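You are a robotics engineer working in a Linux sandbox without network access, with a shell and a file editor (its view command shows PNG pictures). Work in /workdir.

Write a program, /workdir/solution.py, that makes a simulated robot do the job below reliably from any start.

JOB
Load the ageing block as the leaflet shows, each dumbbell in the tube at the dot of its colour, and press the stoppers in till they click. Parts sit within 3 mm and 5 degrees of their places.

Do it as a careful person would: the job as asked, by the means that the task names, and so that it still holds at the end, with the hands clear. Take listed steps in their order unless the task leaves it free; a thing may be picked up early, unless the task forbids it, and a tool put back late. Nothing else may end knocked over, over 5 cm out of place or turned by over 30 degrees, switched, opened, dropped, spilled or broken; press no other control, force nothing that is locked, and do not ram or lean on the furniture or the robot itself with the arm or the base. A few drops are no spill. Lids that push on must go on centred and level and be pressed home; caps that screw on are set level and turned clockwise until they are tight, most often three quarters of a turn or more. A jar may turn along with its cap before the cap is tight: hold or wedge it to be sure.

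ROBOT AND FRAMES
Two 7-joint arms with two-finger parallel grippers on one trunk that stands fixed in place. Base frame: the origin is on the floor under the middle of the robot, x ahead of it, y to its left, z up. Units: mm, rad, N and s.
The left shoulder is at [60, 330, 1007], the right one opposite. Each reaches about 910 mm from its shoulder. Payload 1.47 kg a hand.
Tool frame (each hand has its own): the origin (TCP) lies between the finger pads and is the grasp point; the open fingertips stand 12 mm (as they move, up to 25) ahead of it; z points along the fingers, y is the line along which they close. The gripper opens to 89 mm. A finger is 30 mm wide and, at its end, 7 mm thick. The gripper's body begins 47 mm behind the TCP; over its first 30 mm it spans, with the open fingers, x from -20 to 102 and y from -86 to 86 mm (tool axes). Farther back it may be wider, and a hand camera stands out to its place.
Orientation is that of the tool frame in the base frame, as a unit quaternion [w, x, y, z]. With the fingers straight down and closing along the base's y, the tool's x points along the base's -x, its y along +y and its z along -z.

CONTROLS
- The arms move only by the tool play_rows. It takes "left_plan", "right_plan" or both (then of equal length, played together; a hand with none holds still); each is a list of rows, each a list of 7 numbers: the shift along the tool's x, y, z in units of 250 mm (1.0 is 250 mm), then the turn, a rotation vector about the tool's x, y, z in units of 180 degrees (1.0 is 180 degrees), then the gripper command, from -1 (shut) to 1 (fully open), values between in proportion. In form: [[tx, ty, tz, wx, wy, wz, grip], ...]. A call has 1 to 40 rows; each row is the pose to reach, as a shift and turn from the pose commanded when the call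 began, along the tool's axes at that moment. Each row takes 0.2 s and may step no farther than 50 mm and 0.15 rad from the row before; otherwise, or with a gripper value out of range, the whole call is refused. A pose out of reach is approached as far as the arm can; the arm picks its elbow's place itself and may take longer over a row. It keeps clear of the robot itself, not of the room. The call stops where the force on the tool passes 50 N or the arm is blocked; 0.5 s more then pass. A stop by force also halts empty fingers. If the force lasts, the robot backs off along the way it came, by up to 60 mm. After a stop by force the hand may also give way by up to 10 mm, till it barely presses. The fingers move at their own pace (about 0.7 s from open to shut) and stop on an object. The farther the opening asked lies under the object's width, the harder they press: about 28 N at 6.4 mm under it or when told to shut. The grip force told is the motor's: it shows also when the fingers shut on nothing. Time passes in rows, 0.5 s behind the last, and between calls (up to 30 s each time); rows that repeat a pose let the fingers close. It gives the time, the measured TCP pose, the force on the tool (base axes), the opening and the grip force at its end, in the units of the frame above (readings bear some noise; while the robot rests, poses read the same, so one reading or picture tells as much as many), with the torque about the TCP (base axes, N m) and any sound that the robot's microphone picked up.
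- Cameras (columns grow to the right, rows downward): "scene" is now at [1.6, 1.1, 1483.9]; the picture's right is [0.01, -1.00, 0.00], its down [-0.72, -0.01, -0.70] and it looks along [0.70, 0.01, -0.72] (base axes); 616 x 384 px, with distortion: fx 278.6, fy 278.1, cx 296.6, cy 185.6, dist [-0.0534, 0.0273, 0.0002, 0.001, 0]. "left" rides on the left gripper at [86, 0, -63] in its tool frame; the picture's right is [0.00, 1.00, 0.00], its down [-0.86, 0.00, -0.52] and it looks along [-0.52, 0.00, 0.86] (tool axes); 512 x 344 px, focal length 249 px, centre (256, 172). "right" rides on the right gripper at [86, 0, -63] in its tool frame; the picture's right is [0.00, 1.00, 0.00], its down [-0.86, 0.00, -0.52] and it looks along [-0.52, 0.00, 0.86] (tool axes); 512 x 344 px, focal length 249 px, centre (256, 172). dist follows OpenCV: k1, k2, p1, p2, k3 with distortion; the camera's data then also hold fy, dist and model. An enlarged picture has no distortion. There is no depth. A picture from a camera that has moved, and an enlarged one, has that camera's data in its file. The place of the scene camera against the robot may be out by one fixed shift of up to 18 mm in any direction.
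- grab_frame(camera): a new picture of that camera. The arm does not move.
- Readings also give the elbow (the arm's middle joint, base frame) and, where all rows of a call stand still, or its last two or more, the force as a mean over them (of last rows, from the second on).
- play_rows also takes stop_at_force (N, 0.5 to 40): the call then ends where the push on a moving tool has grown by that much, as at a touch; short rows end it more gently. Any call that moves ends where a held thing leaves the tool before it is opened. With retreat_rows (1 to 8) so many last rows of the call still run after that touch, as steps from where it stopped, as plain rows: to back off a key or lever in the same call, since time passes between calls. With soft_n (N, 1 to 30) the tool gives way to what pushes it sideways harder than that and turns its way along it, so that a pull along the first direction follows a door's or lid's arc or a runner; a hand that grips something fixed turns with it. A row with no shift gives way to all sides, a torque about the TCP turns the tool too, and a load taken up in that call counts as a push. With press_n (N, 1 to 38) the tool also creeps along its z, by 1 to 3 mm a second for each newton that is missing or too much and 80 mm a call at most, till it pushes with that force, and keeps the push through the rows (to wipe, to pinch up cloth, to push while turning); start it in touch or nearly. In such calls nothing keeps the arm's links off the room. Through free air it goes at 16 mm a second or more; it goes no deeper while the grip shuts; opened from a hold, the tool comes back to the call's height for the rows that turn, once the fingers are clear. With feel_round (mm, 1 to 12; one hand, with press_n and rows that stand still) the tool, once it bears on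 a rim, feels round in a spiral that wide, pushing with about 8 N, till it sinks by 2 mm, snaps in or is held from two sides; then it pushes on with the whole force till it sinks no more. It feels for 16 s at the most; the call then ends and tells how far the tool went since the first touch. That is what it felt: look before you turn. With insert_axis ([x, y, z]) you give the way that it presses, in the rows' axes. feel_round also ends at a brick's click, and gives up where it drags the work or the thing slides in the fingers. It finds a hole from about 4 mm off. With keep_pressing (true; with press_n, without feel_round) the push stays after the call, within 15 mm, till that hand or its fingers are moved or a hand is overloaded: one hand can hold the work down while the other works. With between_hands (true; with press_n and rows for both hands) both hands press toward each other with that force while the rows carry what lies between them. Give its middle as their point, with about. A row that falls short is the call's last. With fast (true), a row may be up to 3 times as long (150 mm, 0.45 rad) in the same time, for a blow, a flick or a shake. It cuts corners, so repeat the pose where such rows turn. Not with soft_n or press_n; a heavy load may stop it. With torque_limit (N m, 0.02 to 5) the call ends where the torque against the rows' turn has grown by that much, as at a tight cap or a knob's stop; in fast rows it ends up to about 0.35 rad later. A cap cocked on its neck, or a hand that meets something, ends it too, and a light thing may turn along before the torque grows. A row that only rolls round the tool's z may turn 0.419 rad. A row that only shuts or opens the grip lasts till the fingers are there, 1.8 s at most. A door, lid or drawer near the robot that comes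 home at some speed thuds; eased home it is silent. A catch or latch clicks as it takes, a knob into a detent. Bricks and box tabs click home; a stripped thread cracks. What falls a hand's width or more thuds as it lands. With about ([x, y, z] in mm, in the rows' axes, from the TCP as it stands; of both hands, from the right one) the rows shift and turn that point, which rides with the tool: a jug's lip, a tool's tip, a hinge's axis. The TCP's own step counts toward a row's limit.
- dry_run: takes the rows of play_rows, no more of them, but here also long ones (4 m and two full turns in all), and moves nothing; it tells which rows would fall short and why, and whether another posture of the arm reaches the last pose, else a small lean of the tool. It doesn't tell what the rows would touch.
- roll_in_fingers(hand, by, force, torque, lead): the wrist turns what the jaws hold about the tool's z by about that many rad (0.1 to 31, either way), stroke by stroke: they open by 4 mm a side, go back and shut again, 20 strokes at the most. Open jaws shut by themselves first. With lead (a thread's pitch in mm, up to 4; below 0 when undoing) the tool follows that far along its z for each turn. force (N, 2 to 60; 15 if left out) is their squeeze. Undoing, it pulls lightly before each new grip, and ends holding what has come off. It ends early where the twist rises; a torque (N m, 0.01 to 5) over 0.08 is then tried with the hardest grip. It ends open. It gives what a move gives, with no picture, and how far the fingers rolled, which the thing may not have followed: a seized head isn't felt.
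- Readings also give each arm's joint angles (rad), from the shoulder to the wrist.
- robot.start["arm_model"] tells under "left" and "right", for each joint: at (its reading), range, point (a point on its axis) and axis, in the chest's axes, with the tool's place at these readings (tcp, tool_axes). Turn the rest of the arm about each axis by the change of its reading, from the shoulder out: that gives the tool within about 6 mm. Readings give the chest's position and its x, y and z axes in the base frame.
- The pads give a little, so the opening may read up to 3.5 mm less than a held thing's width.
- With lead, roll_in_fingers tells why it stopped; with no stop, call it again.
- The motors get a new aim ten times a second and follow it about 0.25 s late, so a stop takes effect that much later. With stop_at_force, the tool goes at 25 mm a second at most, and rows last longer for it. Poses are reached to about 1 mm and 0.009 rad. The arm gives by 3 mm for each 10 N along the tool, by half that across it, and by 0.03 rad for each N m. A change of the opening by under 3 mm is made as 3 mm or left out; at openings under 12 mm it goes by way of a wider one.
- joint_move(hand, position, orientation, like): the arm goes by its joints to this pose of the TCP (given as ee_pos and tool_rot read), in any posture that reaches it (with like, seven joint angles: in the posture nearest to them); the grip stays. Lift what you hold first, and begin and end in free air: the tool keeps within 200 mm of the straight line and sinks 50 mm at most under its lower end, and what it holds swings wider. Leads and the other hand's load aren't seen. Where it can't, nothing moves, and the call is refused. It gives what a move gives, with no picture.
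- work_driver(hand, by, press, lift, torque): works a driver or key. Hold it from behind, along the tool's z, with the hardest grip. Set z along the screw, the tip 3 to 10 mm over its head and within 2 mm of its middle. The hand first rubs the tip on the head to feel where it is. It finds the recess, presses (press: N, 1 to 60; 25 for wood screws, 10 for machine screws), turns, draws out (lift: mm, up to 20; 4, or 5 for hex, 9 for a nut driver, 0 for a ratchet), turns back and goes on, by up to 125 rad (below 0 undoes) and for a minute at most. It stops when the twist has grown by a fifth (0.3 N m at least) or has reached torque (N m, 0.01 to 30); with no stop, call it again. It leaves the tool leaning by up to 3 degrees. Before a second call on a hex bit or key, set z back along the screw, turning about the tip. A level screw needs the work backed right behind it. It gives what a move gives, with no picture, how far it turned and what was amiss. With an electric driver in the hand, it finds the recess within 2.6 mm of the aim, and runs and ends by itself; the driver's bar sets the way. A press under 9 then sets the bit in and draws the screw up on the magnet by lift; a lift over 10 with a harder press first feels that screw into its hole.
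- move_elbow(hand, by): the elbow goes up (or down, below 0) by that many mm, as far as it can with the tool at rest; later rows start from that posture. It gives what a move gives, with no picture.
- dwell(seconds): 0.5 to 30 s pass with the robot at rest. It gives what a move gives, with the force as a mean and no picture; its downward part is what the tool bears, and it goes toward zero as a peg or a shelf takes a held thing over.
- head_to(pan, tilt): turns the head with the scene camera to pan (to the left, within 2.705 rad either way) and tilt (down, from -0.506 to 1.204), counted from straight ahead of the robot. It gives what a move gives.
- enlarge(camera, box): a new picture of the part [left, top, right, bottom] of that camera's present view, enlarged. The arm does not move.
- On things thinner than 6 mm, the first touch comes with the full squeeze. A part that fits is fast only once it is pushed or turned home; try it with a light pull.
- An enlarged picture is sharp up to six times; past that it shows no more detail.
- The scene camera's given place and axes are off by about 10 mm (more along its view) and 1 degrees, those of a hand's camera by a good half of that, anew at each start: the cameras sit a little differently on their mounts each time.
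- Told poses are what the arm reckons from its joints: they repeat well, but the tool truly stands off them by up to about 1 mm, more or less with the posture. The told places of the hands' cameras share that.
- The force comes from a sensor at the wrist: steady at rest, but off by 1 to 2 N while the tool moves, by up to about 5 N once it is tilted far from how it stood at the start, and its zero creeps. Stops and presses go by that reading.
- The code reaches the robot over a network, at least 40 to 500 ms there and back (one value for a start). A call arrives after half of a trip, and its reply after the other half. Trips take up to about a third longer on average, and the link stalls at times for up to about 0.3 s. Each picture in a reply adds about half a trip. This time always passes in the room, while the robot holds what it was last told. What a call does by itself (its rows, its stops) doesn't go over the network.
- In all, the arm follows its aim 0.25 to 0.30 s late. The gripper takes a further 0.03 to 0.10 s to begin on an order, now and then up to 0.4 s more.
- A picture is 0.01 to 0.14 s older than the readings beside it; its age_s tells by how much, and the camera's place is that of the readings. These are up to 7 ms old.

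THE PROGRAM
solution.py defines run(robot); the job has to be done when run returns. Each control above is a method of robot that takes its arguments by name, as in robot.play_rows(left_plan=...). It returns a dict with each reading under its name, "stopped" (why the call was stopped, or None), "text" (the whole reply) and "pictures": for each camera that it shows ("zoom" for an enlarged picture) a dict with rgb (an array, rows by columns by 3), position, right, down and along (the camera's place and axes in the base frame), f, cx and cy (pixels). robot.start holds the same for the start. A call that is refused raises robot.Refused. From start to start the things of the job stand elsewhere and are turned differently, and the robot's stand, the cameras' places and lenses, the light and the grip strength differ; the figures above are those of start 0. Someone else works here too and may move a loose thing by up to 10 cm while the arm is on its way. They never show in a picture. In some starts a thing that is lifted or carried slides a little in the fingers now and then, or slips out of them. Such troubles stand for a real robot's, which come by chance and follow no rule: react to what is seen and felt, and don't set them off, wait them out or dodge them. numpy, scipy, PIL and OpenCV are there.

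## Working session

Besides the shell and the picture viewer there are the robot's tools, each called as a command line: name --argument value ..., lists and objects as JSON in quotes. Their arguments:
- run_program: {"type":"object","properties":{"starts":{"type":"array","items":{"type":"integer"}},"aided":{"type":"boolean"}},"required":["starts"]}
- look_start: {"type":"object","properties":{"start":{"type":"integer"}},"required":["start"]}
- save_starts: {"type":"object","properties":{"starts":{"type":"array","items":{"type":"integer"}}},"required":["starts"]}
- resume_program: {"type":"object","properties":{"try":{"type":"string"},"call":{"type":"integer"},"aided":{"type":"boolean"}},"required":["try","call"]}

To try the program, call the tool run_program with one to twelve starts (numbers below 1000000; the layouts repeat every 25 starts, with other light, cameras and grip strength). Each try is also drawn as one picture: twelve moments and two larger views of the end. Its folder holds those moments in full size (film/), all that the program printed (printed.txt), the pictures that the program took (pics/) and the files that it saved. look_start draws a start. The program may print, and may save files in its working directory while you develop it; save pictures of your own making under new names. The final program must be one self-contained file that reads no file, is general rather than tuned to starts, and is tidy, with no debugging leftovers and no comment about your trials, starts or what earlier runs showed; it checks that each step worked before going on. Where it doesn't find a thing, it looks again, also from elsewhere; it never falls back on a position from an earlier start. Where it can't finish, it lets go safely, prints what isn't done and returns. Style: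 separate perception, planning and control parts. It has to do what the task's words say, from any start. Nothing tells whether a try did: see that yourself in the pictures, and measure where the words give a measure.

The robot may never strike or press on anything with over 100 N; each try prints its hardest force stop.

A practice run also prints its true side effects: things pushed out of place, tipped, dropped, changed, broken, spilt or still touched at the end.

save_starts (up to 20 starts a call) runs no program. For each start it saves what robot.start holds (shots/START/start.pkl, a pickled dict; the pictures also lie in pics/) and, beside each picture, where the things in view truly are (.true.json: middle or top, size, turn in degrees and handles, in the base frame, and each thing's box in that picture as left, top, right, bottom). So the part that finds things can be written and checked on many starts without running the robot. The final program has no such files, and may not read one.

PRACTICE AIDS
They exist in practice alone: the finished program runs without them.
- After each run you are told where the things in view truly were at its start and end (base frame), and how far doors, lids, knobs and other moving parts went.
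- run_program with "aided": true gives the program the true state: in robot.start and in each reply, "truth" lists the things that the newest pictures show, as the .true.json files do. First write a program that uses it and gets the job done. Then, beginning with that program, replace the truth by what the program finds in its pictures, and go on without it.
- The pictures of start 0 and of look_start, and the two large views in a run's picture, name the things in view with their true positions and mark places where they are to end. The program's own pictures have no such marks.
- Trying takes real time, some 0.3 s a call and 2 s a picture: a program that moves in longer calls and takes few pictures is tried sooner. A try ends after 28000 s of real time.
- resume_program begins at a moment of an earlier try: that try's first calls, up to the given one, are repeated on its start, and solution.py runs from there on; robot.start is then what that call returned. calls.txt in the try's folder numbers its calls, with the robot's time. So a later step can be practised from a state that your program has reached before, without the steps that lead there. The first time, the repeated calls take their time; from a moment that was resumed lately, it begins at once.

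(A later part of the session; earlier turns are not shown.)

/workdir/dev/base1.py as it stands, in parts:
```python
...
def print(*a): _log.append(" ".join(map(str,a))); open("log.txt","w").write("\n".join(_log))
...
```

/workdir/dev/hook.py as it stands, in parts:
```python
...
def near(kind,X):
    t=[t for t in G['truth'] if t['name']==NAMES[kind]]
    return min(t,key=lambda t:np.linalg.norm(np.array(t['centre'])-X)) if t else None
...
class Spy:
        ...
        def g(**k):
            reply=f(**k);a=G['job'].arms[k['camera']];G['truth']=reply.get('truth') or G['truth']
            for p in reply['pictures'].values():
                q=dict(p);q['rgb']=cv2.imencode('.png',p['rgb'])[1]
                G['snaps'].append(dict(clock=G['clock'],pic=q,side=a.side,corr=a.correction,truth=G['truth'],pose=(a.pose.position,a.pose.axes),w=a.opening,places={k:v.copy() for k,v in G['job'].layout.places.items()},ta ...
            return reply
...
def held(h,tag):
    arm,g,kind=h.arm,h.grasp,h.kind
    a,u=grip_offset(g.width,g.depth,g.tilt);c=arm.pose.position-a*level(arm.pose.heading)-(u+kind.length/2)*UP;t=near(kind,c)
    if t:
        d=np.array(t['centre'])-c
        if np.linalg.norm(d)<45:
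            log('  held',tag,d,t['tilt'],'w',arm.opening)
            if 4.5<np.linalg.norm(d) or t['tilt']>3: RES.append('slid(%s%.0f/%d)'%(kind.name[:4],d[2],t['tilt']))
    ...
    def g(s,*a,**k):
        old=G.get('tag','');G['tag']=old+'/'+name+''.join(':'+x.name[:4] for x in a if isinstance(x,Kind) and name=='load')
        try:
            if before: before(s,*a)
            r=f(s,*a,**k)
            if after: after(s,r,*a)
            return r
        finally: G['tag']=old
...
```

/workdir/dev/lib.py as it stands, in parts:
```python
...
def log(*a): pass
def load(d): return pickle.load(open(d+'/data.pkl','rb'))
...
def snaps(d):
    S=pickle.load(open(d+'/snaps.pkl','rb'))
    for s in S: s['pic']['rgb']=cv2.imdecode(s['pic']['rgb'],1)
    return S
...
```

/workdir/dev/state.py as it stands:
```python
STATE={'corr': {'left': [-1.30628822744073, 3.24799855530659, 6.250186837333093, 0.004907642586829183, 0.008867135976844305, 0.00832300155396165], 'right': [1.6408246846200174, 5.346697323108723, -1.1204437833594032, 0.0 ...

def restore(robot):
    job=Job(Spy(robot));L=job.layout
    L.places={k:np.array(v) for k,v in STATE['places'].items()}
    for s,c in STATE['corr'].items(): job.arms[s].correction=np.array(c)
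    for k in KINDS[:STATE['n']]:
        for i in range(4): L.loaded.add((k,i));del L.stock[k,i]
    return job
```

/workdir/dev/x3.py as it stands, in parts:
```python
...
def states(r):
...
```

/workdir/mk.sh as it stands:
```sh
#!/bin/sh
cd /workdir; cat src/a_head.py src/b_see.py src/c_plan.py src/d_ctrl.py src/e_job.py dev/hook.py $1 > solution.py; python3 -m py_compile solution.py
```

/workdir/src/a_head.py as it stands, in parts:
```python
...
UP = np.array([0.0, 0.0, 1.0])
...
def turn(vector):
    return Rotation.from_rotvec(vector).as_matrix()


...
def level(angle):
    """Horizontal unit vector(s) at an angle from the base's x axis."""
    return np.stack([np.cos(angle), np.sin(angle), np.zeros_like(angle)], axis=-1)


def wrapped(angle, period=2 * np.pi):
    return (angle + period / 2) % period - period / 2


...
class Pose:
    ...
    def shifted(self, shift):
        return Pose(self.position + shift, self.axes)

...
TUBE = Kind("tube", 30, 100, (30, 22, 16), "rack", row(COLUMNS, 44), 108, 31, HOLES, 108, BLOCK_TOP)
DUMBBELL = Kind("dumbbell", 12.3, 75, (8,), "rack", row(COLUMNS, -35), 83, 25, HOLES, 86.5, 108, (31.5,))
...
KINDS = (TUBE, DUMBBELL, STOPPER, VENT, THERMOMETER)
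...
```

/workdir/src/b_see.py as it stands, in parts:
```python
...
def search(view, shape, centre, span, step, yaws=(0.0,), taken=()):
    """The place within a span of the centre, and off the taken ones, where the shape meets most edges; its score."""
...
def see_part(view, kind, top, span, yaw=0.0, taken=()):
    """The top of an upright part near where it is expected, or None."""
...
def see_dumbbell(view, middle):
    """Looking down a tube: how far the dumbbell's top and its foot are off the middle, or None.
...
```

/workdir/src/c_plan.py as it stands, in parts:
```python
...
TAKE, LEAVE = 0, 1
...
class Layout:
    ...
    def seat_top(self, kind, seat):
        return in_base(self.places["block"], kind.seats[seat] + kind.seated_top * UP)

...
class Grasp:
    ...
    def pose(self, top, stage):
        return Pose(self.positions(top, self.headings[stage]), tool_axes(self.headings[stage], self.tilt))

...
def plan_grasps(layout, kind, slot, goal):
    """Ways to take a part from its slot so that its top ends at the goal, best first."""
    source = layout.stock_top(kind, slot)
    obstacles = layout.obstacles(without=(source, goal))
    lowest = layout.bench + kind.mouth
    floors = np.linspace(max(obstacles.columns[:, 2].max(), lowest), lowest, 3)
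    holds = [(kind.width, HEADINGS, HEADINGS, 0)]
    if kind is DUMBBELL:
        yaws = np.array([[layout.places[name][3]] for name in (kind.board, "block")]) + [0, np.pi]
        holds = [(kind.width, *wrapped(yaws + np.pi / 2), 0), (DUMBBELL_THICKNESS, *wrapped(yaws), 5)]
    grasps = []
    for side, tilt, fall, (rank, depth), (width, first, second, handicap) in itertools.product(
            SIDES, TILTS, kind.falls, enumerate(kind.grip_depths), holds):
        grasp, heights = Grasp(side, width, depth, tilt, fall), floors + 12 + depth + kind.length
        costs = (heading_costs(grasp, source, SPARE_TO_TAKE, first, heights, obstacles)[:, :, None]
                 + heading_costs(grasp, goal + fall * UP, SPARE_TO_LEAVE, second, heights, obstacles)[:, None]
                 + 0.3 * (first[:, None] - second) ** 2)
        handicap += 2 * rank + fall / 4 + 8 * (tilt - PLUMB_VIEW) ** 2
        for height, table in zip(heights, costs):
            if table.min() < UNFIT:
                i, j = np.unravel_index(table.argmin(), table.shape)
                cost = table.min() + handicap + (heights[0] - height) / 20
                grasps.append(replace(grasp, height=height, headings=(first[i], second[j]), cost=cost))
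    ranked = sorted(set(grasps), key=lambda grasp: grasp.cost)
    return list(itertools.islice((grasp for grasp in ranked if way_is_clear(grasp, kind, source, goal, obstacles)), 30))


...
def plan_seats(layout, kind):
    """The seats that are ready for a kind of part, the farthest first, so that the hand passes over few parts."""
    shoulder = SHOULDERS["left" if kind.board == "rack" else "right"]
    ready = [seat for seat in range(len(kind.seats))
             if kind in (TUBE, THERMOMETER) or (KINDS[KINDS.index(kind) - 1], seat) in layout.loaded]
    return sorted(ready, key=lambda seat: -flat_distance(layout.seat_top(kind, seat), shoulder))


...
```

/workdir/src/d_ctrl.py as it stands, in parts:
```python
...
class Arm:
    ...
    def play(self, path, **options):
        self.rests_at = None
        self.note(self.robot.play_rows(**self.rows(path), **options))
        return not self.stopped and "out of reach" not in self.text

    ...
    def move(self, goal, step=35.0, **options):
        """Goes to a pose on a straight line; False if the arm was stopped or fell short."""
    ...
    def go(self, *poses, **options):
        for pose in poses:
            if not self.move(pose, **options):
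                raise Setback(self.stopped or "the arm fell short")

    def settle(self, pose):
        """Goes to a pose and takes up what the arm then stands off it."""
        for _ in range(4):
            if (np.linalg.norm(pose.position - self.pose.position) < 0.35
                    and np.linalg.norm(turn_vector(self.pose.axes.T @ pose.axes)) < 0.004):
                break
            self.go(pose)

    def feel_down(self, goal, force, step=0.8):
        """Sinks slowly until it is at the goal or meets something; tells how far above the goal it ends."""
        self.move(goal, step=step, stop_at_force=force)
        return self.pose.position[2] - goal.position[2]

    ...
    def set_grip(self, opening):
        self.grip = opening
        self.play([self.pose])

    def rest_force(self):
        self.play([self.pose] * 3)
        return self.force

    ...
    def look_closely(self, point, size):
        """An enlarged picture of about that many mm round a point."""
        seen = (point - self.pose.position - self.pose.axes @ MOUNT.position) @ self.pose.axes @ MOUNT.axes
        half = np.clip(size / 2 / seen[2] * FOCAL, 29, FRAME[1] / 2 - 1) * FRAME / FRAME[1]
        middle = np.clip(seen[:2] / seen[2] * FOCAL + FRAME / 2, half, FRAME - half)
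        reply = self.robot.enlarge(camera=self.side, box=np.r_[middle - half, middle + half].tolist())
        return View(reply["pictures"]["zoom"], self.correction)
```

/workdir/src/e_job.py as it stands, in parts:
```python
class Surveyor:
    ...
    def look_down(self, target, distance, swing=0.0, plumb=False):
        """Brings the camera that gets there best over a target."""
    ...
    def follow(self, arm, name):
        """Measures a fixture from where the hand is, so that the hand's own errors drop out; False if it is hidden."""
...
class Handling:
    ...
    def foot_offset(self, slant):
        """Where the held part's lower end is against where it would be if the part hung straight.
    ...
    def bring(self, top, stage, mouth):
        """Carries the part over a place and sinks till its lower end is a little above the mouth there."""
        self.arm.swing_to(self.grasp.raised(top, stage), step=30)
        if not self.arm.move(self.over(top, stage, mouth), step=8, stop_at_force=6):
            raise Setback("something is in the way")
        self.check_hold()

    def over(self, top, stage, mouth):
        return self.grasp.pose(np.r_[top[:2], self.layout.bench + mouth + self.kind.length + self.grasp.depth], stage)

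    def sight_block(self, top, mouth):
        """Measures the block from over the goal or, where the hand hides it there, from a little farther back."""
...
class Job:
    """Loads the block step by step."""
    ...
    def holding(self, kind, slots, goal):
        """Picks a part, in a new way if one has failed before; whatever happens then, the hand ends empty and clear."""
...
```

resume_program --try "runs/038_start12" --call 361 --aided true

```text
start 12: the program ran to its end; ended at 564 s after 5 calls; force stops 0; side effects: none; picture: runs/042_start12/film.png
truly, at the start (base frame, mm): ageing block middle [686.0, 62.0, 855.0], turned -116.0 degrees; ageing tube middle [725.0, 408.0, 888.0], turned -101.0 degrees; small dumbbell middle [627.0, 317.0, 875.0], turned -101.0 degrees; vent pipe middle [745.0, -168.0, 873.0], turned -88.0 degrees; ageing tube middle [714.0, 355.0, 888.0], turned -101.0 degrees; small dumbbell middle [647.0, 423.0, 875.0], turned -101.0 degrees; vent pipe middle [747.0, -212.0, 873.0], turned -88.0 degrees; ageing tube middle [704.0, 302.0, 888.0], turned -101.0 degrees; small dumbbell middle [616.0, 264.0, 875.0], turned -101.0 degrees; vent pipe middle [748.0, -256.0, 873.0], turned -88.0 degrees; ageing tube middle [694.0, 249.0, 888.0], turned -101.0 degrees; small dumbbell middle [637.0, 370.0, 875.0], turned -101.0 degrees; vent pipe middle [750.0, -300.0, 873.0], turned -88.0 degrees; dial thermometer middle [752.0, -345.0, 875.0], turned -88.0 degrees; stopper middle [670.0, -180.0, 851.0], turned -88.0 degrees; stopper middle [672.0, -234.0, 851.0], turned -88.0 degrees
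truly, at the end (base frame, mm): ageing block middle [686.0, 62.0, 855.0], turned -116.0 degrees; ageing tube middle [671.0, 12.0, 888.0], turned -126.0 degrees; vent pipe middle [745.0, -168.0, 873.0], turned -88.0 degrees; ageing tube middle [692.0, 56.0, 888.0], turned -116.0 degrees; small dumbbell middle [715.0, 103.0, 879.0], turned -116.0 degrees; vent pipe middle [747.0, -212.0, 873.0], turned -88.0 degrees; ageing tube middle [713.0, 102.0, 888.0], turned -116.0 degrees; small dumbbell middle [692.0, 57.0, 879.0], turned -119.0 degrees; vent pipe middle [748.0, -256.0, 873.0], turned -88.0 degrees; ageing tube middle [736.0, 147.0, 888.0], turned -105.0 degrees; small dumbbell middle [637.0, 370.0, 875.0], turned -101.0 degrees; vent pipe middle [750.0, -300.0, 873.0], turned -88.0 degrees; dial thermometer middle [752.0, -345.0, 875.0], turned -88.0 degrees; stopper middle [670.0, -180.0, 851.0], turned -88.0 degrees; stopper middle [672.0, -234.0, 851.0], turned -88.0 degrees; stopper middle [674.0, -288.0, 851.0], turned -88.0 degrees
held [692.0, 57.0, 911.0] 1 -116.0 tube [692.0, 56.0, 888.0] 0 tcp [691.2  58.7 968.9] y [-438.72 -898.62   -0.16] F [ 0.18 -0.09 -0.22] w 12.5
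open [692.0, 57.0, 879.0] 0 -119.0 tube [692.0, 56.0, 888.0] 0 tcp [691.2  58.7 968.9] y [-438.72 -898.62   -0.16] F [ 0.19 -0.08 -0.17] w 16.9
later [692.0, 57.0, 879.0] 0 -119.0 tube [692.0, 56.0, 888.0] 0 tcp [691.2  58.6 968.9] y [-438.72 -898.62   -0.16] F [ 0.18 -0.1  -0.17] w 16.9
```

resume_program --try "runs/038_start15" --call 261 --aided true

```text
start 15: the program ran to its end; ended at 455 s after 5 calls; force stops 0; side effects: none; picture: runs/043_start15/film.png
truly, at the start (base frame, mm): ageing block middle [605.0, 44.0, 855.0], turned 2.0 degrees; ageing tube middle [686.0, 395.0, 888.0], turned -95.0 degrees; small dumbbell middle [597.0, 295.0, 875.0], turned -95.0 degrees; vent pipe middle [591.0, -92.0, 873.0], turned -64.0 degrees; ageing tube middle [681.0, 341.0, 888.0], turned -95.0 degrees; small dumbbell middle [607.0, 402.0, 875.0], turned -95.0 degrees; vent pipe middle [610.0, -131.0, 873.0], turned -64.0 degrees; ageing tube middle [676.0, 287.0, 888.0], turned -95.0 degrees; small dumbbell middle [592.0, 241.0, 875.0], turned -95.0 degrees; vent pipe middle [629.0, -171.0, 873.0], turned -64.0 degrees; ageing tube middle [670.0, 233.0, 888.0], turned -95.0 degrees; small dumbbell middle [602.0, 348.0, 875.0], turned -95.0 degrees; vent pipe middle [648.0, -210.0, 873.0], turned -64.0 degrees; dial thermometer middle [668.0, -251.0, 875.0], turned -64.0 degrees; stopper middle [526.0, -133.0, 851.0], turned -64.0 degrees; stopper middle [550.0, -182.0, 851.0], turned -64.0 degrees
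truly, at the end (base frame, mm): ageing block middle [605.0, 44.0, 855.0], turned 2.0 degrees; ageing tube middle [506.0, 48.0, 888.0], turned -117.0 degrees; small dumbbell middle [597.0, 295.0, 875.0], turned -95.0 degrees; vent pipe middle [591.0, -92.0, 873.0], turned -64.0 degrees; ageing tube middle [556.0, 51.0, 888.0], turned -111.0 degrees; small dumbbell middle [607.0, 402.0, 875.0], turned -95.0 degrees; vent pipe middle [610.0, -131.0, 873.0], turned -64.0 degrees; ageing tube middle [606.0, 53.0, 888.0], turned -111.0 degrees; small dumbbell middle [592.0, 241.0, 875.0], turned -95.0 degrees; vent pipe middle [629.0, -171.0, 873.0], turned -64.0 degrees; ageing tube middle [657.0, 55.0, 888.0], turned -110.0 degrees; small dumbbell middle [654.0, 54.0, 880.0], turned -178.0 degrees; vent pipe middle [648.0, -210.0, 873.0], turned -64.0 degrees; dial thermometer middle [668.0, -251.0, 875.0], turned -64.0 degrees; stopper middle [526.0, -133.0, 851.0], turned -64.0 degrees; stopper middle [550.0, -182.0, 851.0], turned -64.0 degrees
held [656.0, 54.0, 910.0] 1 -178.0 tube [657.0, 55.0, 888.0] 0 tcp [657.3  53.6 969.2] y [-998.95  -45.51    5.26] F [ 0.05 -1.46  0.14] w 12.4
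open [653.0, 54.0, 880.0] 1 -178.0 tube [657.0, 55.0, 888.0] 0 tcp [657.3  53.6 969.3] y [-998.95  -45.51    5.26] F [ 0.04 -1.48  0.15] w 16.7
later [654.0, 54.0, 880.0] 0 -178.0 tube [657.0, 55.0, 888.0] 0 tcp [657.3  53.5 969.2] y [-998.95  -45.51    5.26] F [ 0.04 -1.47  0.16] w 16.7
```

```bash
cd /workdir && cat dev/dtrack.py | head -50; ls runs | awk -F_ '{print $1}' | uniq -c | tr '\n' ' '; grep -h -A14 "^ *[0-9.]* dumbbell [0-9]" runs/034_start104/log.txt | head -40
```

```text
# usage: dtrack.py GLOB -> true dumbbell offsets (wide, thin) in the block's axes through a run
exec(open('dev/lib.py').read())
import re
for d in sorted(glob.glob(sys.argv[1])):
    S=pickle.load(open(d+'/snaps.pkl','rb'))
    B=[t for s in S for t in s['truth'] if t['name']=='ageing block'][0]
    est=np.median([s['places']['block'] for s in S if 'block' in s['places']],0)
    yaw=np.radians(B['yaw']);yaw+=np.clip(wrapped(est[3]-yaw),-.0087,.0087)
    c=np.array(B['centre'][:2]);c=c+np.clip(est[:2]-c,-.5,.5)
    P=np.r_[c,830,yaw];seats=in_base(P,HOLES);R=turn(yaw*UP)
    print(d[5:],'est-true',((est[:3]-P[:3])@R)[:2])
    L=open(d+'/log.txt').read().split('\n');grasps=[(float(l.split()[0]),l.split()) for l in L if re.match(r'\s*[\d.]+ dumbbell \d',l)]
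    for k in range(4):
        out=[];last=None
        for s in S:
            for t in s['truth']:
                if t['name']=='small dumbbell' and flat_distance(t['centre'],seats[k])<12:
                    e=((t['centre']-seats[k])@R)[:2];cur=(tuple(t['centre']),t['tilt'])
                    if cur!=last:
                        if last is None:
                            g=[g for tt,g in grasps if tt<=s['clock']][-1];out.append(g[3][0]+g[4]+('F' if g[7]=='w3.0' else 'E'))
                        tag='held' if t['centre'][2]>900 else 'su' if 'stand_up' in s['tag'] and 'look_into' not in s['tag'] else s['tag'][6:10]
                        out.append('%s(%.1f,%.1f)%s'%(tag,*e,'/%d'%t['tilt'] if t['tilt'] else ''))
                    last=cur
        print('  ',k,*out)
      1 002       1 003       1 004       1 005       1 006      11 007       1 008       1 009       1 010       1 011       1 012       2 013       8 014       1 015       1 016       9 017       2 018       2 019       2 020       1 021       1 022       1 023       1 024      10 025       1 026       1 027       1 028       1 029       1 030       4 031       1 032       6 033      12 034       2 035       2 036       1 037       5 038       1 039       1 040       1 041       1 042       1 043  440.4 dumbbell 1 left t40 h72>-58 c9 w3.0 z1033
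 447.9   track rack [-0.91  0.39  0.   -0.  ] 0.93/0.93 0.89
 451.6   locate dumbbell [ 0.34 -1.04  0.  ] 1.02 0.94
 474.8   track block [-0.13  0.37  0.    0.  ] 0.33/0.33 0.35
 478.1   stepped back
 478.1   track block [-0.13  0.12  0.    0.  ] 0.61/0.61 0.57
 481.4   held insert [-0.59 -1.84  1.48] 0 w 2.8
 506.3   insert [0. 0. 0.] -0.1 [-0.3 -0.4  0.4]
 531.6   track block [-0.32 -0.88  0.    0.  ] 1.07/1.07 0.88
 531.6   dumbbell [-0.12  0.16 -0.04] [6.36 2.16 0.  ] 79.875 1.01 [8.41 3.56 0.  ]
 531.6   looked 3 (array([8.41, 3.56, 0.  ]), array([ 1.45, -0.46,  0.  ])) TRUE (array([ 5.09,  1.17, -0.28]), 6, 0)
 538.6   track block [-0.05 -0.06  0.    0.  ] 1.11/1.11 0.91
 538.6   dumbbell [-0.12  0.16 -0.03] [6.38 2.1  0.  ] 79.625 1.00 [8.14 3.77 0.  ]
 538.6   looked 3 (array([8.14, 3.77, 0.  ]), array([ 1.24, -0.21,  0.  ])) TRUE (array([ 5.14,  1.23, -0.28]), 6, 0)
 538.6 vent pipe 0 right t31 h10>20 c0 w7 z1047
--
 641.7 dumbbell 3 left t48 h-18>32 c3 w12.3 z1033
 655.5   track rack [ 0.11 -0.59  0.    0.  ] 0.77/0.77 0.81
 659.7   locate dumbbell [0.25 0.08 0.  ] 1.15 0.82
 680.3   track block [ 0.26  0.42  0.   -0.  ] 0.65/0.65 0.63
 680.3   foot [ 1.24 -3.26  0.  ] 2 0.90 0.56
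 680.3   held insert [-0.5  -1.45 -0.15] 0 w 12.4
 706.4   insert [0. 0. 0.] -0.3 [ 0.5 -0.7 -0.9]
 730.3   track block [-0.38 -0.75  0.    0.  ] 1.06/1.06 0.90
 730.3   dumbbell [ 0.34  0.14 -0.48] [5.43 2.79 0.  ] 85.625 1.13 [7.29 4.5  0.  ]
 730.3   looked 2 (array([7.29, 4.5 , 0.  ]), array([ 0.15, -0.05,  0.  ])) TRUE (array([ 3.58,  2.23, -0.28]), 7, 1)
 736.5   track block [0.1  0.45 0.   0.  ] 1.10/1.10 0.93
 736.5   dumbbell [ 0.34  0.14 -0.48] [5.4  2.79 0.  ] 86.375 1.10 [7.27 4.53 0.  ]
 736.5   looked 2 (array([7.27, 4.53, 0.  ]), array([0.18, 0.01, 0.  ])) TRUE (array([ 3.48,  1.78, -0.28]), 7, 1)
 736.5 vent pipe 0 right t31 h10>20 c0 w7 z1047
 746.4   track tray [ 0.07  0.01  0.   -0.  ] 1.04/1.04 0.87
--
 835.4 dumbbell 0 left t31 h-18>32 c2 w12.3 z1033
 848.2   track rack [ 0.24  0.37  0.   -0.  ] 1.04/1.04 0.90
 852.0   locate dumbbell [-0.21 -0.26  0.  ] 1.00 0.94
 874.0   track block [ 0.52  1.31  0.   -0.  ] 0.74/0.74 0.69
 874.0   foot [ 1.69 -3.68  0.  ] 38 0.73 0.56
 874.0   held insert [-0.7  -1.   -0.08] 0 w 12.4
 899.9   insert [0. 0. 0.] 0.4 [-0.1 -1.5 -0.2]
 925.0   track block [-0.28 -1.45  0.    0.  ] 1.21/1.21 0.98
```

```bash
cd /workdir && cat > dev/dwide.py <<'E'
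# held vs landed wide offset for all logged drops
exec(open('dev/lib.py').read())
import re
rows=[]
for f in sorted(glob.glob('runs/0[1-3]*/log.txt')):
    L=open(f).read().split('\n');g=None;held=None
    for l in L:
        m=re.match(r'\s*[\d.]+ dumbbell (\d) (\w+) t(\d+) h(-?\d+)>(-?\d+) c\S+ w([\d.]+)',l)
        if m: g=m.groups();held=None;continue
        if re.match(r'\s*[\d.]+ (vent|stopper|tube|therm)',l): g=None
        if g and 'held insert' in l:
            v=re.search(r'\[(.*?)\] (\d+)',l);held=(np.array(v[1].split(),float),int(v[2]))
        if g and held and 'looked' in l and 'TRUE (' in l:
            v=re.search(r'TRUE \(array\(\[(.*?)\]\), (\d+), (-?\d+)',l);e=np.array(v[1].split(','),float)
            s=re.findall(r'array\(\[(.*?)\]\)',l);seen=np.array(s[1].split(','),float) if len(s)==3 else e*np.nan
            h=np.radians(float(g[4]));w=level(h+np.pi/2) if g[5]!='3.0' else level(h)
            rows.append((f[5:-8],g[1][0],int(g[2]),g[5],held[0]@w,held[1],e@w,seen@w,int(v[2])));g=None
for grip in ('12.3','3.0'):
    R=[r for r in rows if r[3]==grip];e=np.array([r[6] for r in R]);s=np.array([r[7] for r in R]);h=np.array([r[4] for r in R])
    print(grip,len(R),'held',h.mean(),h.std(),'true',e.mean(),e.std(),'seen',np.nanmean(s),np.nanstd(s),np.histogram(abs(e),[0,1,1.5,2,2.5,3,9])[0],np.histogram(abs(s[s==s]),[0,1,1.5,2,2.5,3,9])[0],np.corrcoef(h,e)[0,1])
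for r in rows:
    if abs(r[6])>1.8: print(*[('%.1f'%x if isinstance(x,float) else x) for x in r])
E
python dev/dwide.py
```

```text
12.3 133 held -0.04677011490056196 0.5672397268900902 true 0.055080005824380454 1.217978600327854 seen 0.11478184411946131 0.7282009662642948 [80 24 15  6  6  2] [114   8   7   2   1   1] 0.16643366906374352
3.0 15 held 0.03673466356593159 0.7442780989809028 true 0.6181219340963436 1.15847326601919 seen 0.28197656915125646 0.841632220168429 [9 1 3 1 1 0] [11  2  1  0  1  0] 0.8634718443857438
025_start51 l 62 12.3 -0.5 1 -1.8 -0.1 8
025_start53 r 68 12.3 1.5 1 -3.1 -0.0 6
025_start56 l 31 12.3 -0.4 1 -2.7 0.0 0
025_start58 l 40 12.3 0.5 1 2.5 0.0 0
031_start56 l 40 12.3 0.1 0 2.6 0.0 5
031_start56 l 31 12.3 0.1 1 1.9 0.0 0
031_start56 l 31 12.3 -0.2 1 2.8 -0.0 5
031_start56 l 31 12.3 0.7 0 3.2 0.0 6
031_start61 l 31 12.3 -0.5 0 -2.7 0.0 0
033_start76 l 31 12.3 0.2 0 -2.4 0.0 7
033_start86 l 31 12.3 0.7 0 -2.1 0.0 0
034_start100 l 31 3.0 0.2 0 2.2 2.5 0
034_start102 l 31 3.0 -1.9 1 -2.5 -1.5 0
034_start103 r 68 12.3 -0.7 1 2.2 1.6 2
034_start103 l 31 12.3 -0.2 0 -2.9 -1.5 0
034_start105 l 31 12.3 0.1 0 1.9 1.8 0
034_start106 l 31 12.3 0.1 0 -2.2 -1.5 0
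034_start108 l 31 12.3 -0.4 1 2.0 1.3 0
034_start111 l 40 12.3 0.5 1 2.7 2.9 0
036_start152 l 31 12.3 0.7 1 -2.4 -1.4 7
```

```bash
cd /workdir && cat > dev/x9.py <<'E'
# dev: resumed just before a dumbbell is let go
import os
def run(robot):
    job=Job(Spy(robot));arm=job.arms['left'];arm.grip=5.3
    def show(tag):
        foot=arm.pose.position-50*UP
        arm.look_closely(foot,45);t=near(DUMBBELL,foot)
        print(tag,t['centre'],t['tilt'],t['yaw'],'tcp',arm.pose.position,'w',arm.opening)
    arm.play([arm.pose.shifted(0.7*UP)]*5)
    show('held')
    arm.set_grip(16.3);show('open')
    arm.rest_force();show('later')
    print(os.getcwd(),os.path.exists('/workdir/dev/x9.py'))
E
./mk.sh dev/x9.py; cat dev/mkstate.py; ls dev
```

```text
# usage: mkstate.py RUNDIR clock loaded_kinds  -> dev/state.py (embedded state for resume)
exec(open('dev/lib.py').read())
S=[s for s in snaps(sys.argv[1]) if s['clock']<=float(sys.argv[2])]
corr={s['side']:s['corr'].tolist() for s in S}
open('dev/state.py','w').write('STATE=%r\n'%dict(corr=corr,places={k:v.tolist() for k,v in S[-1]['places'].items()},n=int(sys.argv[3]))+'''
def restore(robot):
    job=Job(Spy(robot));L=job.layout
    L.places={k:np.array(v) for k,v in STATE['places'].items()}
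    for s,c in STATE['corr'].items(): job.arms[s].correction=np.array(c)
    for k in KINDS[:STATE['n']]:
        for i in range(4): L.loaded.add((k,i));del L.stock[k,i]
    return job
''')
base0.py
base1.py
cal.pkl
collect.py
dbg.py
dbias.py
dlook.py
drop.py
dtrack.py
dwide.py
fing.py
glass.py
hook.py
inspect_end.py
layouts.pkl
lib.py
mkstate.py
mv.py
p0.py
pl.py
sn.py
snaps.py
state.py
t1.py
t10.py
t11.py
t12.py
t13.py
t2.py
t3.py
t4.py
t5.py
t6.py
t7.py
t8.py
t9.py
t_cal.py
t_geo.py
t_plan.py
t_th.py
t_th2.py
t_th3.py
t_th4.py
t_which.py
table.py
tjob.py
tl.py
tubeviews.pkl
turnblock.py
when.py
x1.py
x2.py
x3.py
x4.py
x5.py
x6.py
x7.py
x8.py
x9.py
```

resume_program --try "runs/038_start15" --call 261 --aided true

```text
start 15: the program ran to its end; ended at 456 s after 6 calls; force stops 0; side effects: none; picture: runs/044_start15/film.png
truly, at the start (base frame, mm): ageing block middle [605.0, 44.0, 855.0], turned 2.0 degrees; ageing tube middle [686.0, 395.0, 888.0], turned -95.0 degrees; small dumbbell middle [597.0, 295.0, 875.0], turned -95.0 degrees; vent pipe middle [591.0, -92.0, 873.0], turned -64.0 degrees; ageing tube middle [681.0, 341.0, 888.0], turned -95.0 degrees; small dumbbell middle [607.0, 402.0, 875.0], turned -95.0 degrees; vent pipe middle [610.0, -131.0, 873.0], turned -64.0 degrees; ageing tube middle [676.0, 287.0, 888.0], turned -95.0 degrees; small dumbbell middle [592.0, 241.0, 875.0], turned -95.0 degrees; vent pipe middle [629.0, -171.0, 873.0], turned -64.0 degrees; ageing tube middle [670.0, 233.0, 888.0], turned -95.0 degrees; small dumbbell middle [602.0, 348.0, 875.0], turned -95.0 degrees; vent pipe middle [648.0, -210.0, 873.0], turned -64.0 degrees; dial thermometer middle [668.0, -251.0, 875.0], turned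 -64.0 degrees; stopper middle [526.0, -133.0, 851.0], turned -64.0 degrees; stopper middle [550.0, -182.0, 851.0], turned -64.0 degrees
truly, at the end (base frame, mm): ageing block middle [605.0, 44.0, 855.0], turned 2.0 degrees; ageing tube middle [506.0, 48.0, 888.0], turned -117.0 degrees; small dumbbell middle [597.0, 295.0, 875.0], turned -95.0 degrees; vent pipe middle [591.0, -92.0, 873.0], turned -64.0 degrees; ageing tube middle [556.0, 51.0, 888.0], turned -111.0 degrees; small dumbbell middle [607.0, 402.0, 875.0], turned -95.0 degrees; vent pipe middle [610.0, -131.0, 873.0], turned -64.0 degrees; ageing tube middle [606.0, 53.0, 888.0], turned -111.0 degrees; small dumbbell middle [592.0, 241.0, 875.0], turned -95.0 degrees; vent pipe middle [629.0, -171.0, 873.0], turned -64.0 degrees; ageing tube middle [657.0, 55.0, 888.0], turned -110.0 degrees; small dumbbell middle [656.0, 54.0, 879.0], turned -178.0 degrees; vent pipe middle [648.0, -210.0, 873.0], turned -64.0 degrees; dial thermometer middle [668.0, -251.0, 875.0], turned -64.0 degrees; stopper middle [526.0, -133.0, 851.0], turned -64.0 degrees; stopper middle [550.0, -182.0, 851.0], turned -64.0 degrees
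held [656.0, 54.0, 911.0] 1 -178.0 tcp [657.3  53.7 970.4] w 12.4
open [656.0, 54.0, 880.0] 0 -178.0 tcp [657.3  53.7 970.4] w 16.7
later [656.0, 54.0, 879.0] 0 -178.0 tcp [657.3  53.7 970.4] w 16.7
/workdir/runs/044_start15 True
```

```bash
cd /workdir && cat dev/when.py; for r in 100 103 105 106 108 111; do echo == $r; grep -E "^ *[0-9.]+ (dumbbell [0-9]|colours)" runs/034_start$r/log.txt | cut -c1-70; done; cat dev/drop.py | head -60
```

```text
# usage: when.py RUNDIR name x y radius  -> changes in truth of the thing near (x,y)
exec(open('dev/lib.py').read())
S=pickle.load(open(sys.argv[1]+'/snaps.pkl','rb'));n=sys.argv[2];p=np.array([float(sys.argv[3]),float(sys.argv[4])]);last=None
for s in S:
    o=[(t['centre'],t['tilt'],t['yaw']) for t in s['truth'] if t['name']==n and np.linalg.norm(np.array(t['centre'][:2])-p)<float(sys.argv[5])]
    if o and o!=last: print('%.0f'%s['clock'],s['tag'][-40:],o)
    if o: last=o
    elif len(sys.argv)>6: print('%.0f'%s['clock'],'-')
== 100
 127.6 colours [2, 0, 3, 1] [251. 182. 193.] [131. 187. 233.] [252. 22
 386.8 dumbbell 1 left t31 h85>-18 c8 w3.0 z1033
 459.7 dumbbell 3 left t31 h-5>72 c3 w12.3 z1033
 753.2 dumbbell 0 left t31 h-5>72 c3 w12.3 z1033
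 826.8 dumbbell 2 left t31 h-5>72 c3 w12.3 z1033
== 103
 126.7 colours [2, 0, 3, 1] [212. 147. 149.] [111. 148. 177.] [206. 16
 404.3 dumbbell 2 left t31 h-95>-22 c8 w3.0 z1033
 598.8 dumbbell 0 left t31 h85>-22 c8 w3.0 z1033
 779.8 dumbbell 3 right t68 h-5>68 c6 w12.3 z1033
 872.2 dumbbell 1 left t31 h-5>-112 c3 w12.3 z1033
== 105
 113.9 colours [2, 0, 3, 1] [195. 154. 171.] [ 94. 153. 202.] [194. 18
 357.7 dumbbell 1 left t31 h5>5 c0 w12.3 z1033
 520.9 dumbbell 3 left t31 h5>5 c0 w12.3 z1033
 589.9 dumbbell 0 left t31 h5>5 c0 w12.3 z1033
 657.5 dumbbell 2 left t31 h5>5 c0 w12.3 z1033
== 106
 119.1 colours [2, 0, 3, 1] [238. 174. 183.] [118. 171. 213.] [225. 19
 383.0 dumbbell 2 left t40 h4>-70 c1 w12.3 z1033
 563.6 dumbbell 0 left t31 h4>-70 c1 w12.3 z1033
 635.6 dumbbell 3 left t31 h4>-70 c1 w12.3 z1033
 817.8 dumbbell 1 left t31 h4>-70 c1 w12.3 z1033
== 108
 108.0 colours [2, 0, 3, 1] [240. 187. 201.] [127. 175. 221.] [225. 19
 350.2 dumbbell 2 left t40 h12>36 c1 w12.3 z1034
 416.1 dumbbell 0 left t31 h12>36 c1 w12.3 z1034
 486.0 dumbbell 3 left t31 h12>36 c1 w12.3 z1034
 547.5 dumbbell 1 left t31 h12>36 c1 w12.3 z1034
== 111
 119.9 colours [2, 0, 3, 1] [229. 158. 155.] [116. 155. 179.] [216. 17
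 372.4 dumbbell 2 left t40 h0>-71 c2 w12.3 z1033
 441.6 dumbbell 0 left t31 h0>-71 c1 w12.3 z1033
 509.0 dumbbell 3 left t31 h0>-71 c1 w12.3 z1033
 577.4 dumbbell 1 left t31 h1>-71 c1 w12.3 z1033

class DA(Arm):
    def note(s,reply):
        Arm.note(s,reply);DA.truth=reply['truth']
def near(name,X): return min([t for t in DA.truth if t['name']==name],key=lambda t:np.linalg.norm(np.array(t['centre'])-X))
def gp(top,h,tilt,w,depth,u=0.):
    o=grip_offset(w,depth,tilt) if tilt>.1 else (0.,finger_length(w)-depth)
    return Pose(np.array(top,float)+(o[0]-u)*level(h)+o[1]*UP,tool_axes(h,tilt))
def run(robot):
    a=DA(robot,'left');b=DA(robot,'right');r=np.radians
    a.unfold(Pose(np.array([430,380,1170.]),tool_axes(0.,r(31))));b.unfold(Pose(np.array([430,-380,1170.]),tool_axes(0.,r(31))))
    B=near('ageing block',0);H=np.array([*B['centre'][:2],0])+turn(r(B['yaw'])*UP)@HOLES[0]
    t=near('small dumbbell',[600,300,875]);h=r(t['yaw']+90);P=gp([*t['centre'][:2],913],h,r(31),12.3,12)
    a.grip=26;a.move(P.shifted(100*UP),P.shifted(10*UP));a.settle(P);a.set_grip(5);a.move(P.shifted(30*UP),step=10);a.move(P.shifted(110*UP))
    P=gp([*H[:2],913.5],r(35),r(31),12.3,12);a.move(P.shifted(110*UP),P.shifted(10*UP));a.settle(P);a.set_grip(26);a.move(a.pose.shifted(30*UP))
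    C=np.array([*H[:2],875])
    def heading(t,mode):
        return wrapped(r(t['yaw']+(90 if mode=='edge' else 0))-(r(35) if mode=='edge' else r(-55)),np.pi)+(r(35) if mode=='edge' else r(-55))
    def erect():
        for _ in range(5):
            t=near('small dumbbell',C)
            if t['tilt']<2: return True
            if t['tilt']>40: return False
            d=np.array(t['centre'])-C;m='face' if abs(d@level(r(t['yaw'])))<abs(d@level(r(t['yaw']+90))) else 'edge'
            P=gp([*H[:2],913],heading(t,m),r(20),3,22);a.grip=80
            a.move(P.shifted(50*UP),P)
            for w in (40,0): a.set_grip(w)
            a.move(P.shifted(4*UP));t=near('small dumbbell',C)
            a.move(a.pose.shifted(np.array([*(H[:2]-t['centre'][:2]),0])));a.move(a.pose.shifted(-8*UP),step=2,stop_at_force=2);a.move(a.pose.shifted(.5*UP));a.set_grip(26);a.move(a.pose.shifted(40*UP))
    res={}
    for key in TRIALS:
        mode,tilt,depth,u,stage,lean=key
        if not erect(): log('lost');break
        t=near('small dumbbell',C);w=12.3 if mode=='edge' else 3.;h=heading(t,mode)
        P=gp([*t['centre'][:2],913],h,r(tilt),w,depth,u);a.grip=26
        if np.linalg.norm(turn_vector(P.axes.T@a.pose.axes))>.05: a.move(a.pose.at_height(975),P.at_height(975))
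        a.move(P);a.settle(P);a.set_grip(max(w-7,0));P0=a.pose
        h2=r(35) if mode=='edge' else r(-55)
        R=turn((h2-h)*UP);top=np.array([*t['centre'][:2],913.])
        thin=level(h2) if mode=='edge' else level(h2+np.pi/2)
        R=turn(r(lean)*np.cross(UP,thin))@R
        Q=Pose(np.array([*H[:2],913+23.5+depth])+R@(P0.position-top),R@P0.axes)
        a.move(Q.shifted(20*UP),step=10);a.rest_force();pic=robot.enlarge(camera='left',box=[256-60,200,256+60,281])['pictures']['zoom'];hp=a.pose
        a.move(Q,step=10);a.rest_force();t0=near('small dumbbell',C);e=turn_vector(a.pose.axes@Q.axes.T)@np.cross(UP,thin)
        if stage==1: a.set_grip(w-.6)
        a.set_grip(w+(9 if stage!=2 else 2));a.rest_force();t=near('small dumbbell',C);d=np.array(t['centre'])-t0['centre']
        out='.' if t['tilt']<2 else '+' if d@thin>0 else '-'
        log(key,'e%.1f'%np.degrees(e),'t0',t0['tilt'],'d %.1f %.1f'%(d@thin,d@np.cross(UP,thin)),'tilt',t['tilt'],'dyaw',t['yaw']-t0['yaw'],out)
        SN.append(dict(tag=out,key=key,pic=pic,hp=(hp.position,hp.axes),rp=(a.pose.position,a.pose.axes),t0=t0,t=t));pickle.dump(SN,open('data.pkl','wb'))
        res[key[:5]]=res.get(key[:5],'')+out
    for k,v in res.items(): _say(k,v)
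SN=[]
TRIALS=[('edge',31,8,0,0,0)]*45
```

```bash
cd /workdir && cat > dev/mkstates.py <<'E'
# states (tubes loaded) of several runs, and the calls at which to resume them
exec(open('dev/lib.py').read())
import re
out={}
for n in (100,103,105,106,108,111):
    d='runs/034_start%d'%n
    t=[float(l.split()[0]) for l in open(d+'/log.txt') if re.match(r'\s*[\d.]+ dumbbell \d',l)][0]
    S=[s for s in pickle.load(open(d+'/snaps.pkl','rb')) if s['clock']<=t]
    out[n]=dict(corr={s['side']:s['corr'].tolist() for s in S},places={k:v.tolist() for k,v in S[-1]['places'].items()})
    print(n,[l.split()[0] for l in open(d+'/calls.txt') if l[0].isdigit() and float(l.split()[1])<=t+.05][-1])
pickle.dump(out,open('dev/states.pkl','wb'))
E
python dev/mkstates.py
cat > dev/x10.py <<'E'
# dev: four drops with one of several ways of letting go
import os,random,json
def restore(robot,n_kinds=1):
    n=int(os.getcwd().split('start')[-1]);ST=pickle.load(open('/workdir/dev/states.pkl','rb'))[n]
    job=Job(Spy(robot));L=job.layout
    L.places={k:np.array(v) for k,v in ST['places'].items()}
    for s,c in ST['corr'].items(): job.arms[s].correction=np.array(c)
    for k in KINDS[:n_kinds]:
        for i in range(4): L.loaded.add((k,i));del L.stock[k,i]
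    job.dumbbell_slots=[2,0,3,1]
    return job,n
VARIANTS=json.load(open('/workdir/dev/variants.json'))
def run(robot):
    job,n=restore(robot);L=job.layout;rnd=random.SystemRandom();out=[]
    order=[VARIANTS[k%len(VARIANTS)] for k in range(4)];rnd.shuffle(order)
    for seat,V in zip(plan_seats(L,DUMBBELL),order):
        depth,gap=V['depth'],V['gap']+rnd.uniform(0,V.get('jit',.4))
        object.__setattr__(DUMBBELL,'grip_depths',(depth,));object.__setattr__(DUMBBELL,'falls',(21.5+depth+gap,))
        job.tried=[];kind=DUMBBELL;slot=job.dumbbell_slots[seat]
        try:
            with job.holding(kind,[slot],L.seat_top(kind,seat)) as hand:
                arm=hand.arm
                hand.bring(L.seat_top(kind,seat),LEAVE,kind.mouth+5);hand.sight_block(L.seat_top(kind,seat),kind.mouth+5)
                fo=hand.foot_offset(np.zeros(3));aim=L.seat_top(kind,seat)+hand.grasp.fall*UP-fo
                arm.settle(hand.over(aim,LEAVE,kind.mouth+5));arm.move(hand.grasp.pose(aim+6*UP,LEAVE),step=5,stop_at_force=4)
                short=arm.feel_down(hand.grasp.pose(aim,LEAVE),2)
                if short>.8 or arm.stopped: aim=aim+(short+.7)*UP
                arm.settle(hand.grasp.pose(aim,LEAVE));F=arm.rest_force();arm.look_closely(aim-37*UP,60);h=near(kind,aim);P=arm.pose
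                arm.set_grip(max(hand.grasp.width+V.get('open',4),V.get('least',12.5)));arm.rest_force();arm.go(arm.pose.shifted((depth+15)*UP),step=8)
            del L.stock[kind,slot];L.loaded.add((kind,seat))
            a=job.surveyor.look_down(L.seat_top(kind,seat),190,0,plumb=True);job.surveyor.follow(a,'block');mid=L.seat_top(kind,seat)
            v=a.look_closely(mid,45);seen=see_dumbbell(v,mid);rim=see_part(v,TUBE,L.seat_top(TUBE,seat),6);t=near(kind,mid)
            R=turn(L.places['block'][3]*UP)
            r=dict(n=n,run=os.getcwd()[-12:],V=V['name'],seat=seat,w=hand.grasp.width,tilt=round(np.degrees(hand.grasp.tilt)),fall=aim[2]-mid[2],short=short,F=F.tolist(),fo=(fo@R)[:2].tolist(),
                   held=((h['centre']-mid)@R)[:2].tolist(),heldz=h['centre'][2],heldtilt=h['tilt'],true=((t['centre']-mid)@R)[:2].tolist(),lean=t['tilt'],yaw=wrapped(t['yaw']-np.degrees(L.places['block'][3]),180),
                   top=seen and (seen[0]@R)[:2].tolist(),foot=seen and (seen[1]@R)[:2].tolist(),rim=None if rim is None else ((rim-mid)@R)[:2].tolist())
            open('/workdir/dev/drops.jsonl','a').write(json.dumps(r)+'\n');out.append('%s:%.1f/%d'%(V['name'],r['true'][0],r['lean']))
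        except Exception as e: log(traceback.format_exc());out.append('EXC'+repr(e)[:40])
    print(*out)
    if os.path.exists('/workdir/dev/keep'): pickle.dump(G['snaps'],open('snaps.pkl','wb'))
E
echo '[{"name":"d3.5","depth":3.5,"gap":0.3},{"name":"d8","depth":8,"gap":1.5,"jit":1.5}]' > dev/variants.json; rm -f dev/drops.jsonl; touch dev/keep; ./mk.sh dev/x10.py
```

```text
100 221
103 231
105 220
106 226
108 217
111 235
```

resume_program --try "runs/034_start105" --call 220 --aided true

```text
start 105: the program ran to its end; ended at 570 s after 194 calls; force stops 0; side effects: none; picture: runs/045_start105/film.png
truly, at the start (base frame, mm): ageing block middle [677.0, 44.0, 855.0], turned -85.0 degrees; ageing tube middle [647.0, 435.0, 888.0], turned -85.0 degrees; small dumbbell middle [578.0, 321.0, 875.0], turned -85.0 degrees; ageing tube middle [651.0, 382.0, 888.0], turned -85.0 degrees; small dumbbell middle [568.0, 428.0, 875.0], turned -85.0 degrees; ageing tube middle [656.0, 328.0, 888.0], turned -85.0 degrees; small dumbbell middle [583.0, 267.0, 875.0], turned -85.0 degrees; ageing tube middle [661.0, 274.0, 888.0], turned -85.0 degrees; small dumbbell middle [573.0, 374.0, 875.0], turned -85.0 degrees; vent pipe middle [734.0, -266.0, 873.0], turned -65.0 degrees; dial thermometer middle [753.0, -307.0, 875.0], turned -65.0 degrees; stopper middle [613.0, -187.0, 851.0], turned -65.0 degrees; stopper middle [636.0, -236.0, 851.0], turned -65.0 degrees; stopper middle [659.0, -285.0, 851.0], turned -65.0 degrees; stopper middle [682.0, -334.0, 851.0], turned -65.0 degrees; guide bar middle [604.0, 735.0, 851.0], turned -90.0 degrees
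truly, at the end (base frame, mm): ageing block middle [677.0, 44.0, 855.0], turned -85.0 degrees; ageing tube middle [685.0, 43.0, 888.0], turned -135.0 degrees; small dumbbell middle [676.0, 142.0, 879.0], turned -83.0 degrees; vent pipe middle [679.0, -146.0, 873.0], turned -65.0 degrees; ageing tube middle [690.0, -8.0, 888.0], turned -110.0 degrees; small dumbbell middle [681.0, 93.0, 879.0], turned -87.0 degrees; vent pipe middle [697.0, -186.0, 873.0], turned -65.0 degrees; ageing tube middle [676.0, 142.0, 888.0], turned -126.0 degrees; small dumbbell middle [690.0, 42.0, 879.0], turned -85.0 degrees; vent pipe middle [716.0, -226.0, 873.0], turned -65.0 degrees; ageing tube middle [681.0, 93.0, 888.0], turned -94.0 degrees; small dumbbell middle [691.0, -7.0, 879.0], turned -85.0 degrees; vent pipe middle [734.0, -266.0, 873.0], turned -65.0 degrees; dial thermometer middle [753.0, -307.0, 875.0], turned -65.0 degrees; stopper middle [613.0, -187.0, 851.0], turned -65.0 degrees; stopper middle [636.0, -236.0, 851.0], turned -65.0 degrees
d3.5:-0.4/2 d8:0.4/7 d8:-0.9/0 d3.5:-0.0/0
```

```bash
cd /workdir; cat > dev/dstat.py <<'E'
import json,numpy as np,sys
R=[json.loads(l) for l in open('/workdir/dev/drops.jsonl')]
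f=lambda v:'None' if v is None else '(%.1f,%.1f)'%tuple(v)
for r in R[-int(sys.argv[1]):] if int(sys.argv[1]) else []: print(r['run'],r['V'],r['w'],r['tilt'],'fall %.1f short %.1f Fz %.1f'%(r['fall'],r['short'],r['F'][2]),'fo',f(r['fo']),'held',f(r['held']),r['heldz'],r['heldtilt'],'true',f(r['true']),r['lean'],'yaw %.0f'%r['yaw'],'top',f(r['top']),'rim',f(r['rim']))
for V in sorted({(r['V'],r['w']) for r in R}):
    Q=[r for r in R if (r['V'],r['w'])==V];U=[r for r in Q if r['lean']<3 and r['top'] and r['rim']]
    w=np.array([.5*(r['top'][0]+r['true'][0])-r['held'][0]*.5 for r in U])
    print(V,'n',len(Q),'lean',sum(r['lean']>=3 for r in Q),'wide std %.2f'%w.std(),np.round(sorted(abs(w))[::-1],1)[:12],'yaw',sorted(round(abs(r['yaw'])) for r in Q)[::-1][:5])
E
python dev/dstat.py 4
```

```text
045_start105 d3.5 12.3 31 fall 25.6 short 0.4 Fz 0.2 fo (0.0,-0.2) held (-0.5,-1.2) 905.0 0 true (-0.4,0.8) 2 yaw -0 top (0.5,2.9) rim (0.9,0.6)
045_start105 d8 12.3 31 fall 31.2 short -0.5 Fz 0.2 fo (-0.0,0.1) held (-0.1,-1.3) 910.0 0 true (0.4,3.7) 7 yaw -0 top (0.5,8.6) rim (-0.2,-0.1)
045_start105 d8 12.3 31 fall 31.5 short 0.5 Fz -0.0 fo (-0.0,0.4) held (0.1,-0.7) 911.0 1 true (-0.9,-0.6) 0 yaw -2 top (-0.6,0.2) rim (-0.2,0.3)
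045_start105 d3.5 12.3 31 fall 25.3 short -0.1 Fz 0.2 fo (0.0,-0.1) held (-0.0,-1.1) 905.0 1 true (-0.0,-1.1) 0 yaw 2 top (0.1,-0.1) rim (0.2,0.1)
('d3.5', 12.3) n 2 lean 0 wide std 0.16 [0.3 0. ] yaw [2, 0]
('d8', 12.3) n 2 lean 1 wide std 0.00 [0.8] yaw [2, 0]
```

```bash
cd /workdir && rm dev/keep; echo '[{"name":"d3.5","depth":3.5,"gap":0.0,"jit":1.0}]' > dev/variants.json
```

```text
(no output)
```

resume_program --try "runs/034_start105" --call 220 --aided true

```text
start 105: the program ran to its end; ended at 564 s after 190 calls; force stops 0; side effects: none; picture: runs/046_start105/film.png
truly, at the start (base frame, mm): ageing block middle [677.0, 44.0, 855.0], turned -85.0 degrees; ageing tube middle [647.0, 435.0, 888.0], turned -85.0 degrees; small dumbbell middle [578.0, 321.0, 875.0], turned -85.0 degrees; ageing tube middle [651.0, 382.0, 888.0], turned -85.0 degrees; small dumbbell middle [568.0, 428.0, 875.0], turned -85.0 degrees; ageing tube middle [656.0, 328.0, 888.0], turned -85.0 degrees; small dumbbell middle [583.0, 267.0, 875.0], turned -85.0 degrees; ageing tube middle [661.0, 274.0, 888.0], turned -85.0 degrees; small dumbbell middle [573.0, 374.0, 875.0], turned -85.0 degrees; vent pipe middle [734.0, -266.0, 873.0], turned -65.0 degrees; dial thermometer middle [753.0, -307.0, 875.0], turned -65.0 degrees; stopper middle [613.0, -187.0, 851.0], turned -65.0 degrees; stopper middle [636.0, -236.0, 851.0], turned -65.0 degrees; stopper middle [659.0, -285.0, 851.0], turned -65.0 degrees; stopper middle [682.0, -334.0, 851.0], turned -65.0 degrees; guide bar middle [604.0, 735.0, 851.0], turned -90.0 degrees
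truly, at the end (base frame, mm): ageing block middle [677.0, 44.0, 855.0], turned -85.0 degrees; ageing tube middle [685.0, 43.0, 888.0], turned -135.0 degrees; small dumbbell middle [676.0, 142.0, 880.0], turned -85.0 degrees; vent pipe middle [679.0, -146.0, 873.0], turned -65.0 degrees; ageing tube middle [690.0, -8.0, 888.0], turned -110.0 degrees; small dumbbell middle [685.0, 92.0, 879.0], turned -88.0 degrees; vent pipe middle [697.0, -186.0, 873.0], turned -65.0 degrees; ageing tube middle [676.0, 142.0, 888.0], turned -126.0 degrees; small dumbbell middle [686.0, 41.0, 879.0], turned -86.0 degrees; vent pipe middle [716.0, -226.0, 873.0], turned -65.0 degrees; ageing tube middle [681.0, 93.0, 888.0], turned -94.0 degrees; small dumbbell middle [691.0, -8.0, 879.0], turned -84.0 degrees; vent pipe middle [734.0, -266.0, 873.0], turned -65.0 degrees; dial thermometer middle [753.0, -307.0, 875.0], turned -65.0 degrees; stopper middle [613.0, -187.0, 851.0], turned -65.0 degrees; stopper middle [636.0, -236.0, 851.0], turned -65.0 degrees
d3.5:0.6/0 d3.5:1.5/0 d3.5:0.3/7 d3.5:-0.2/0
```

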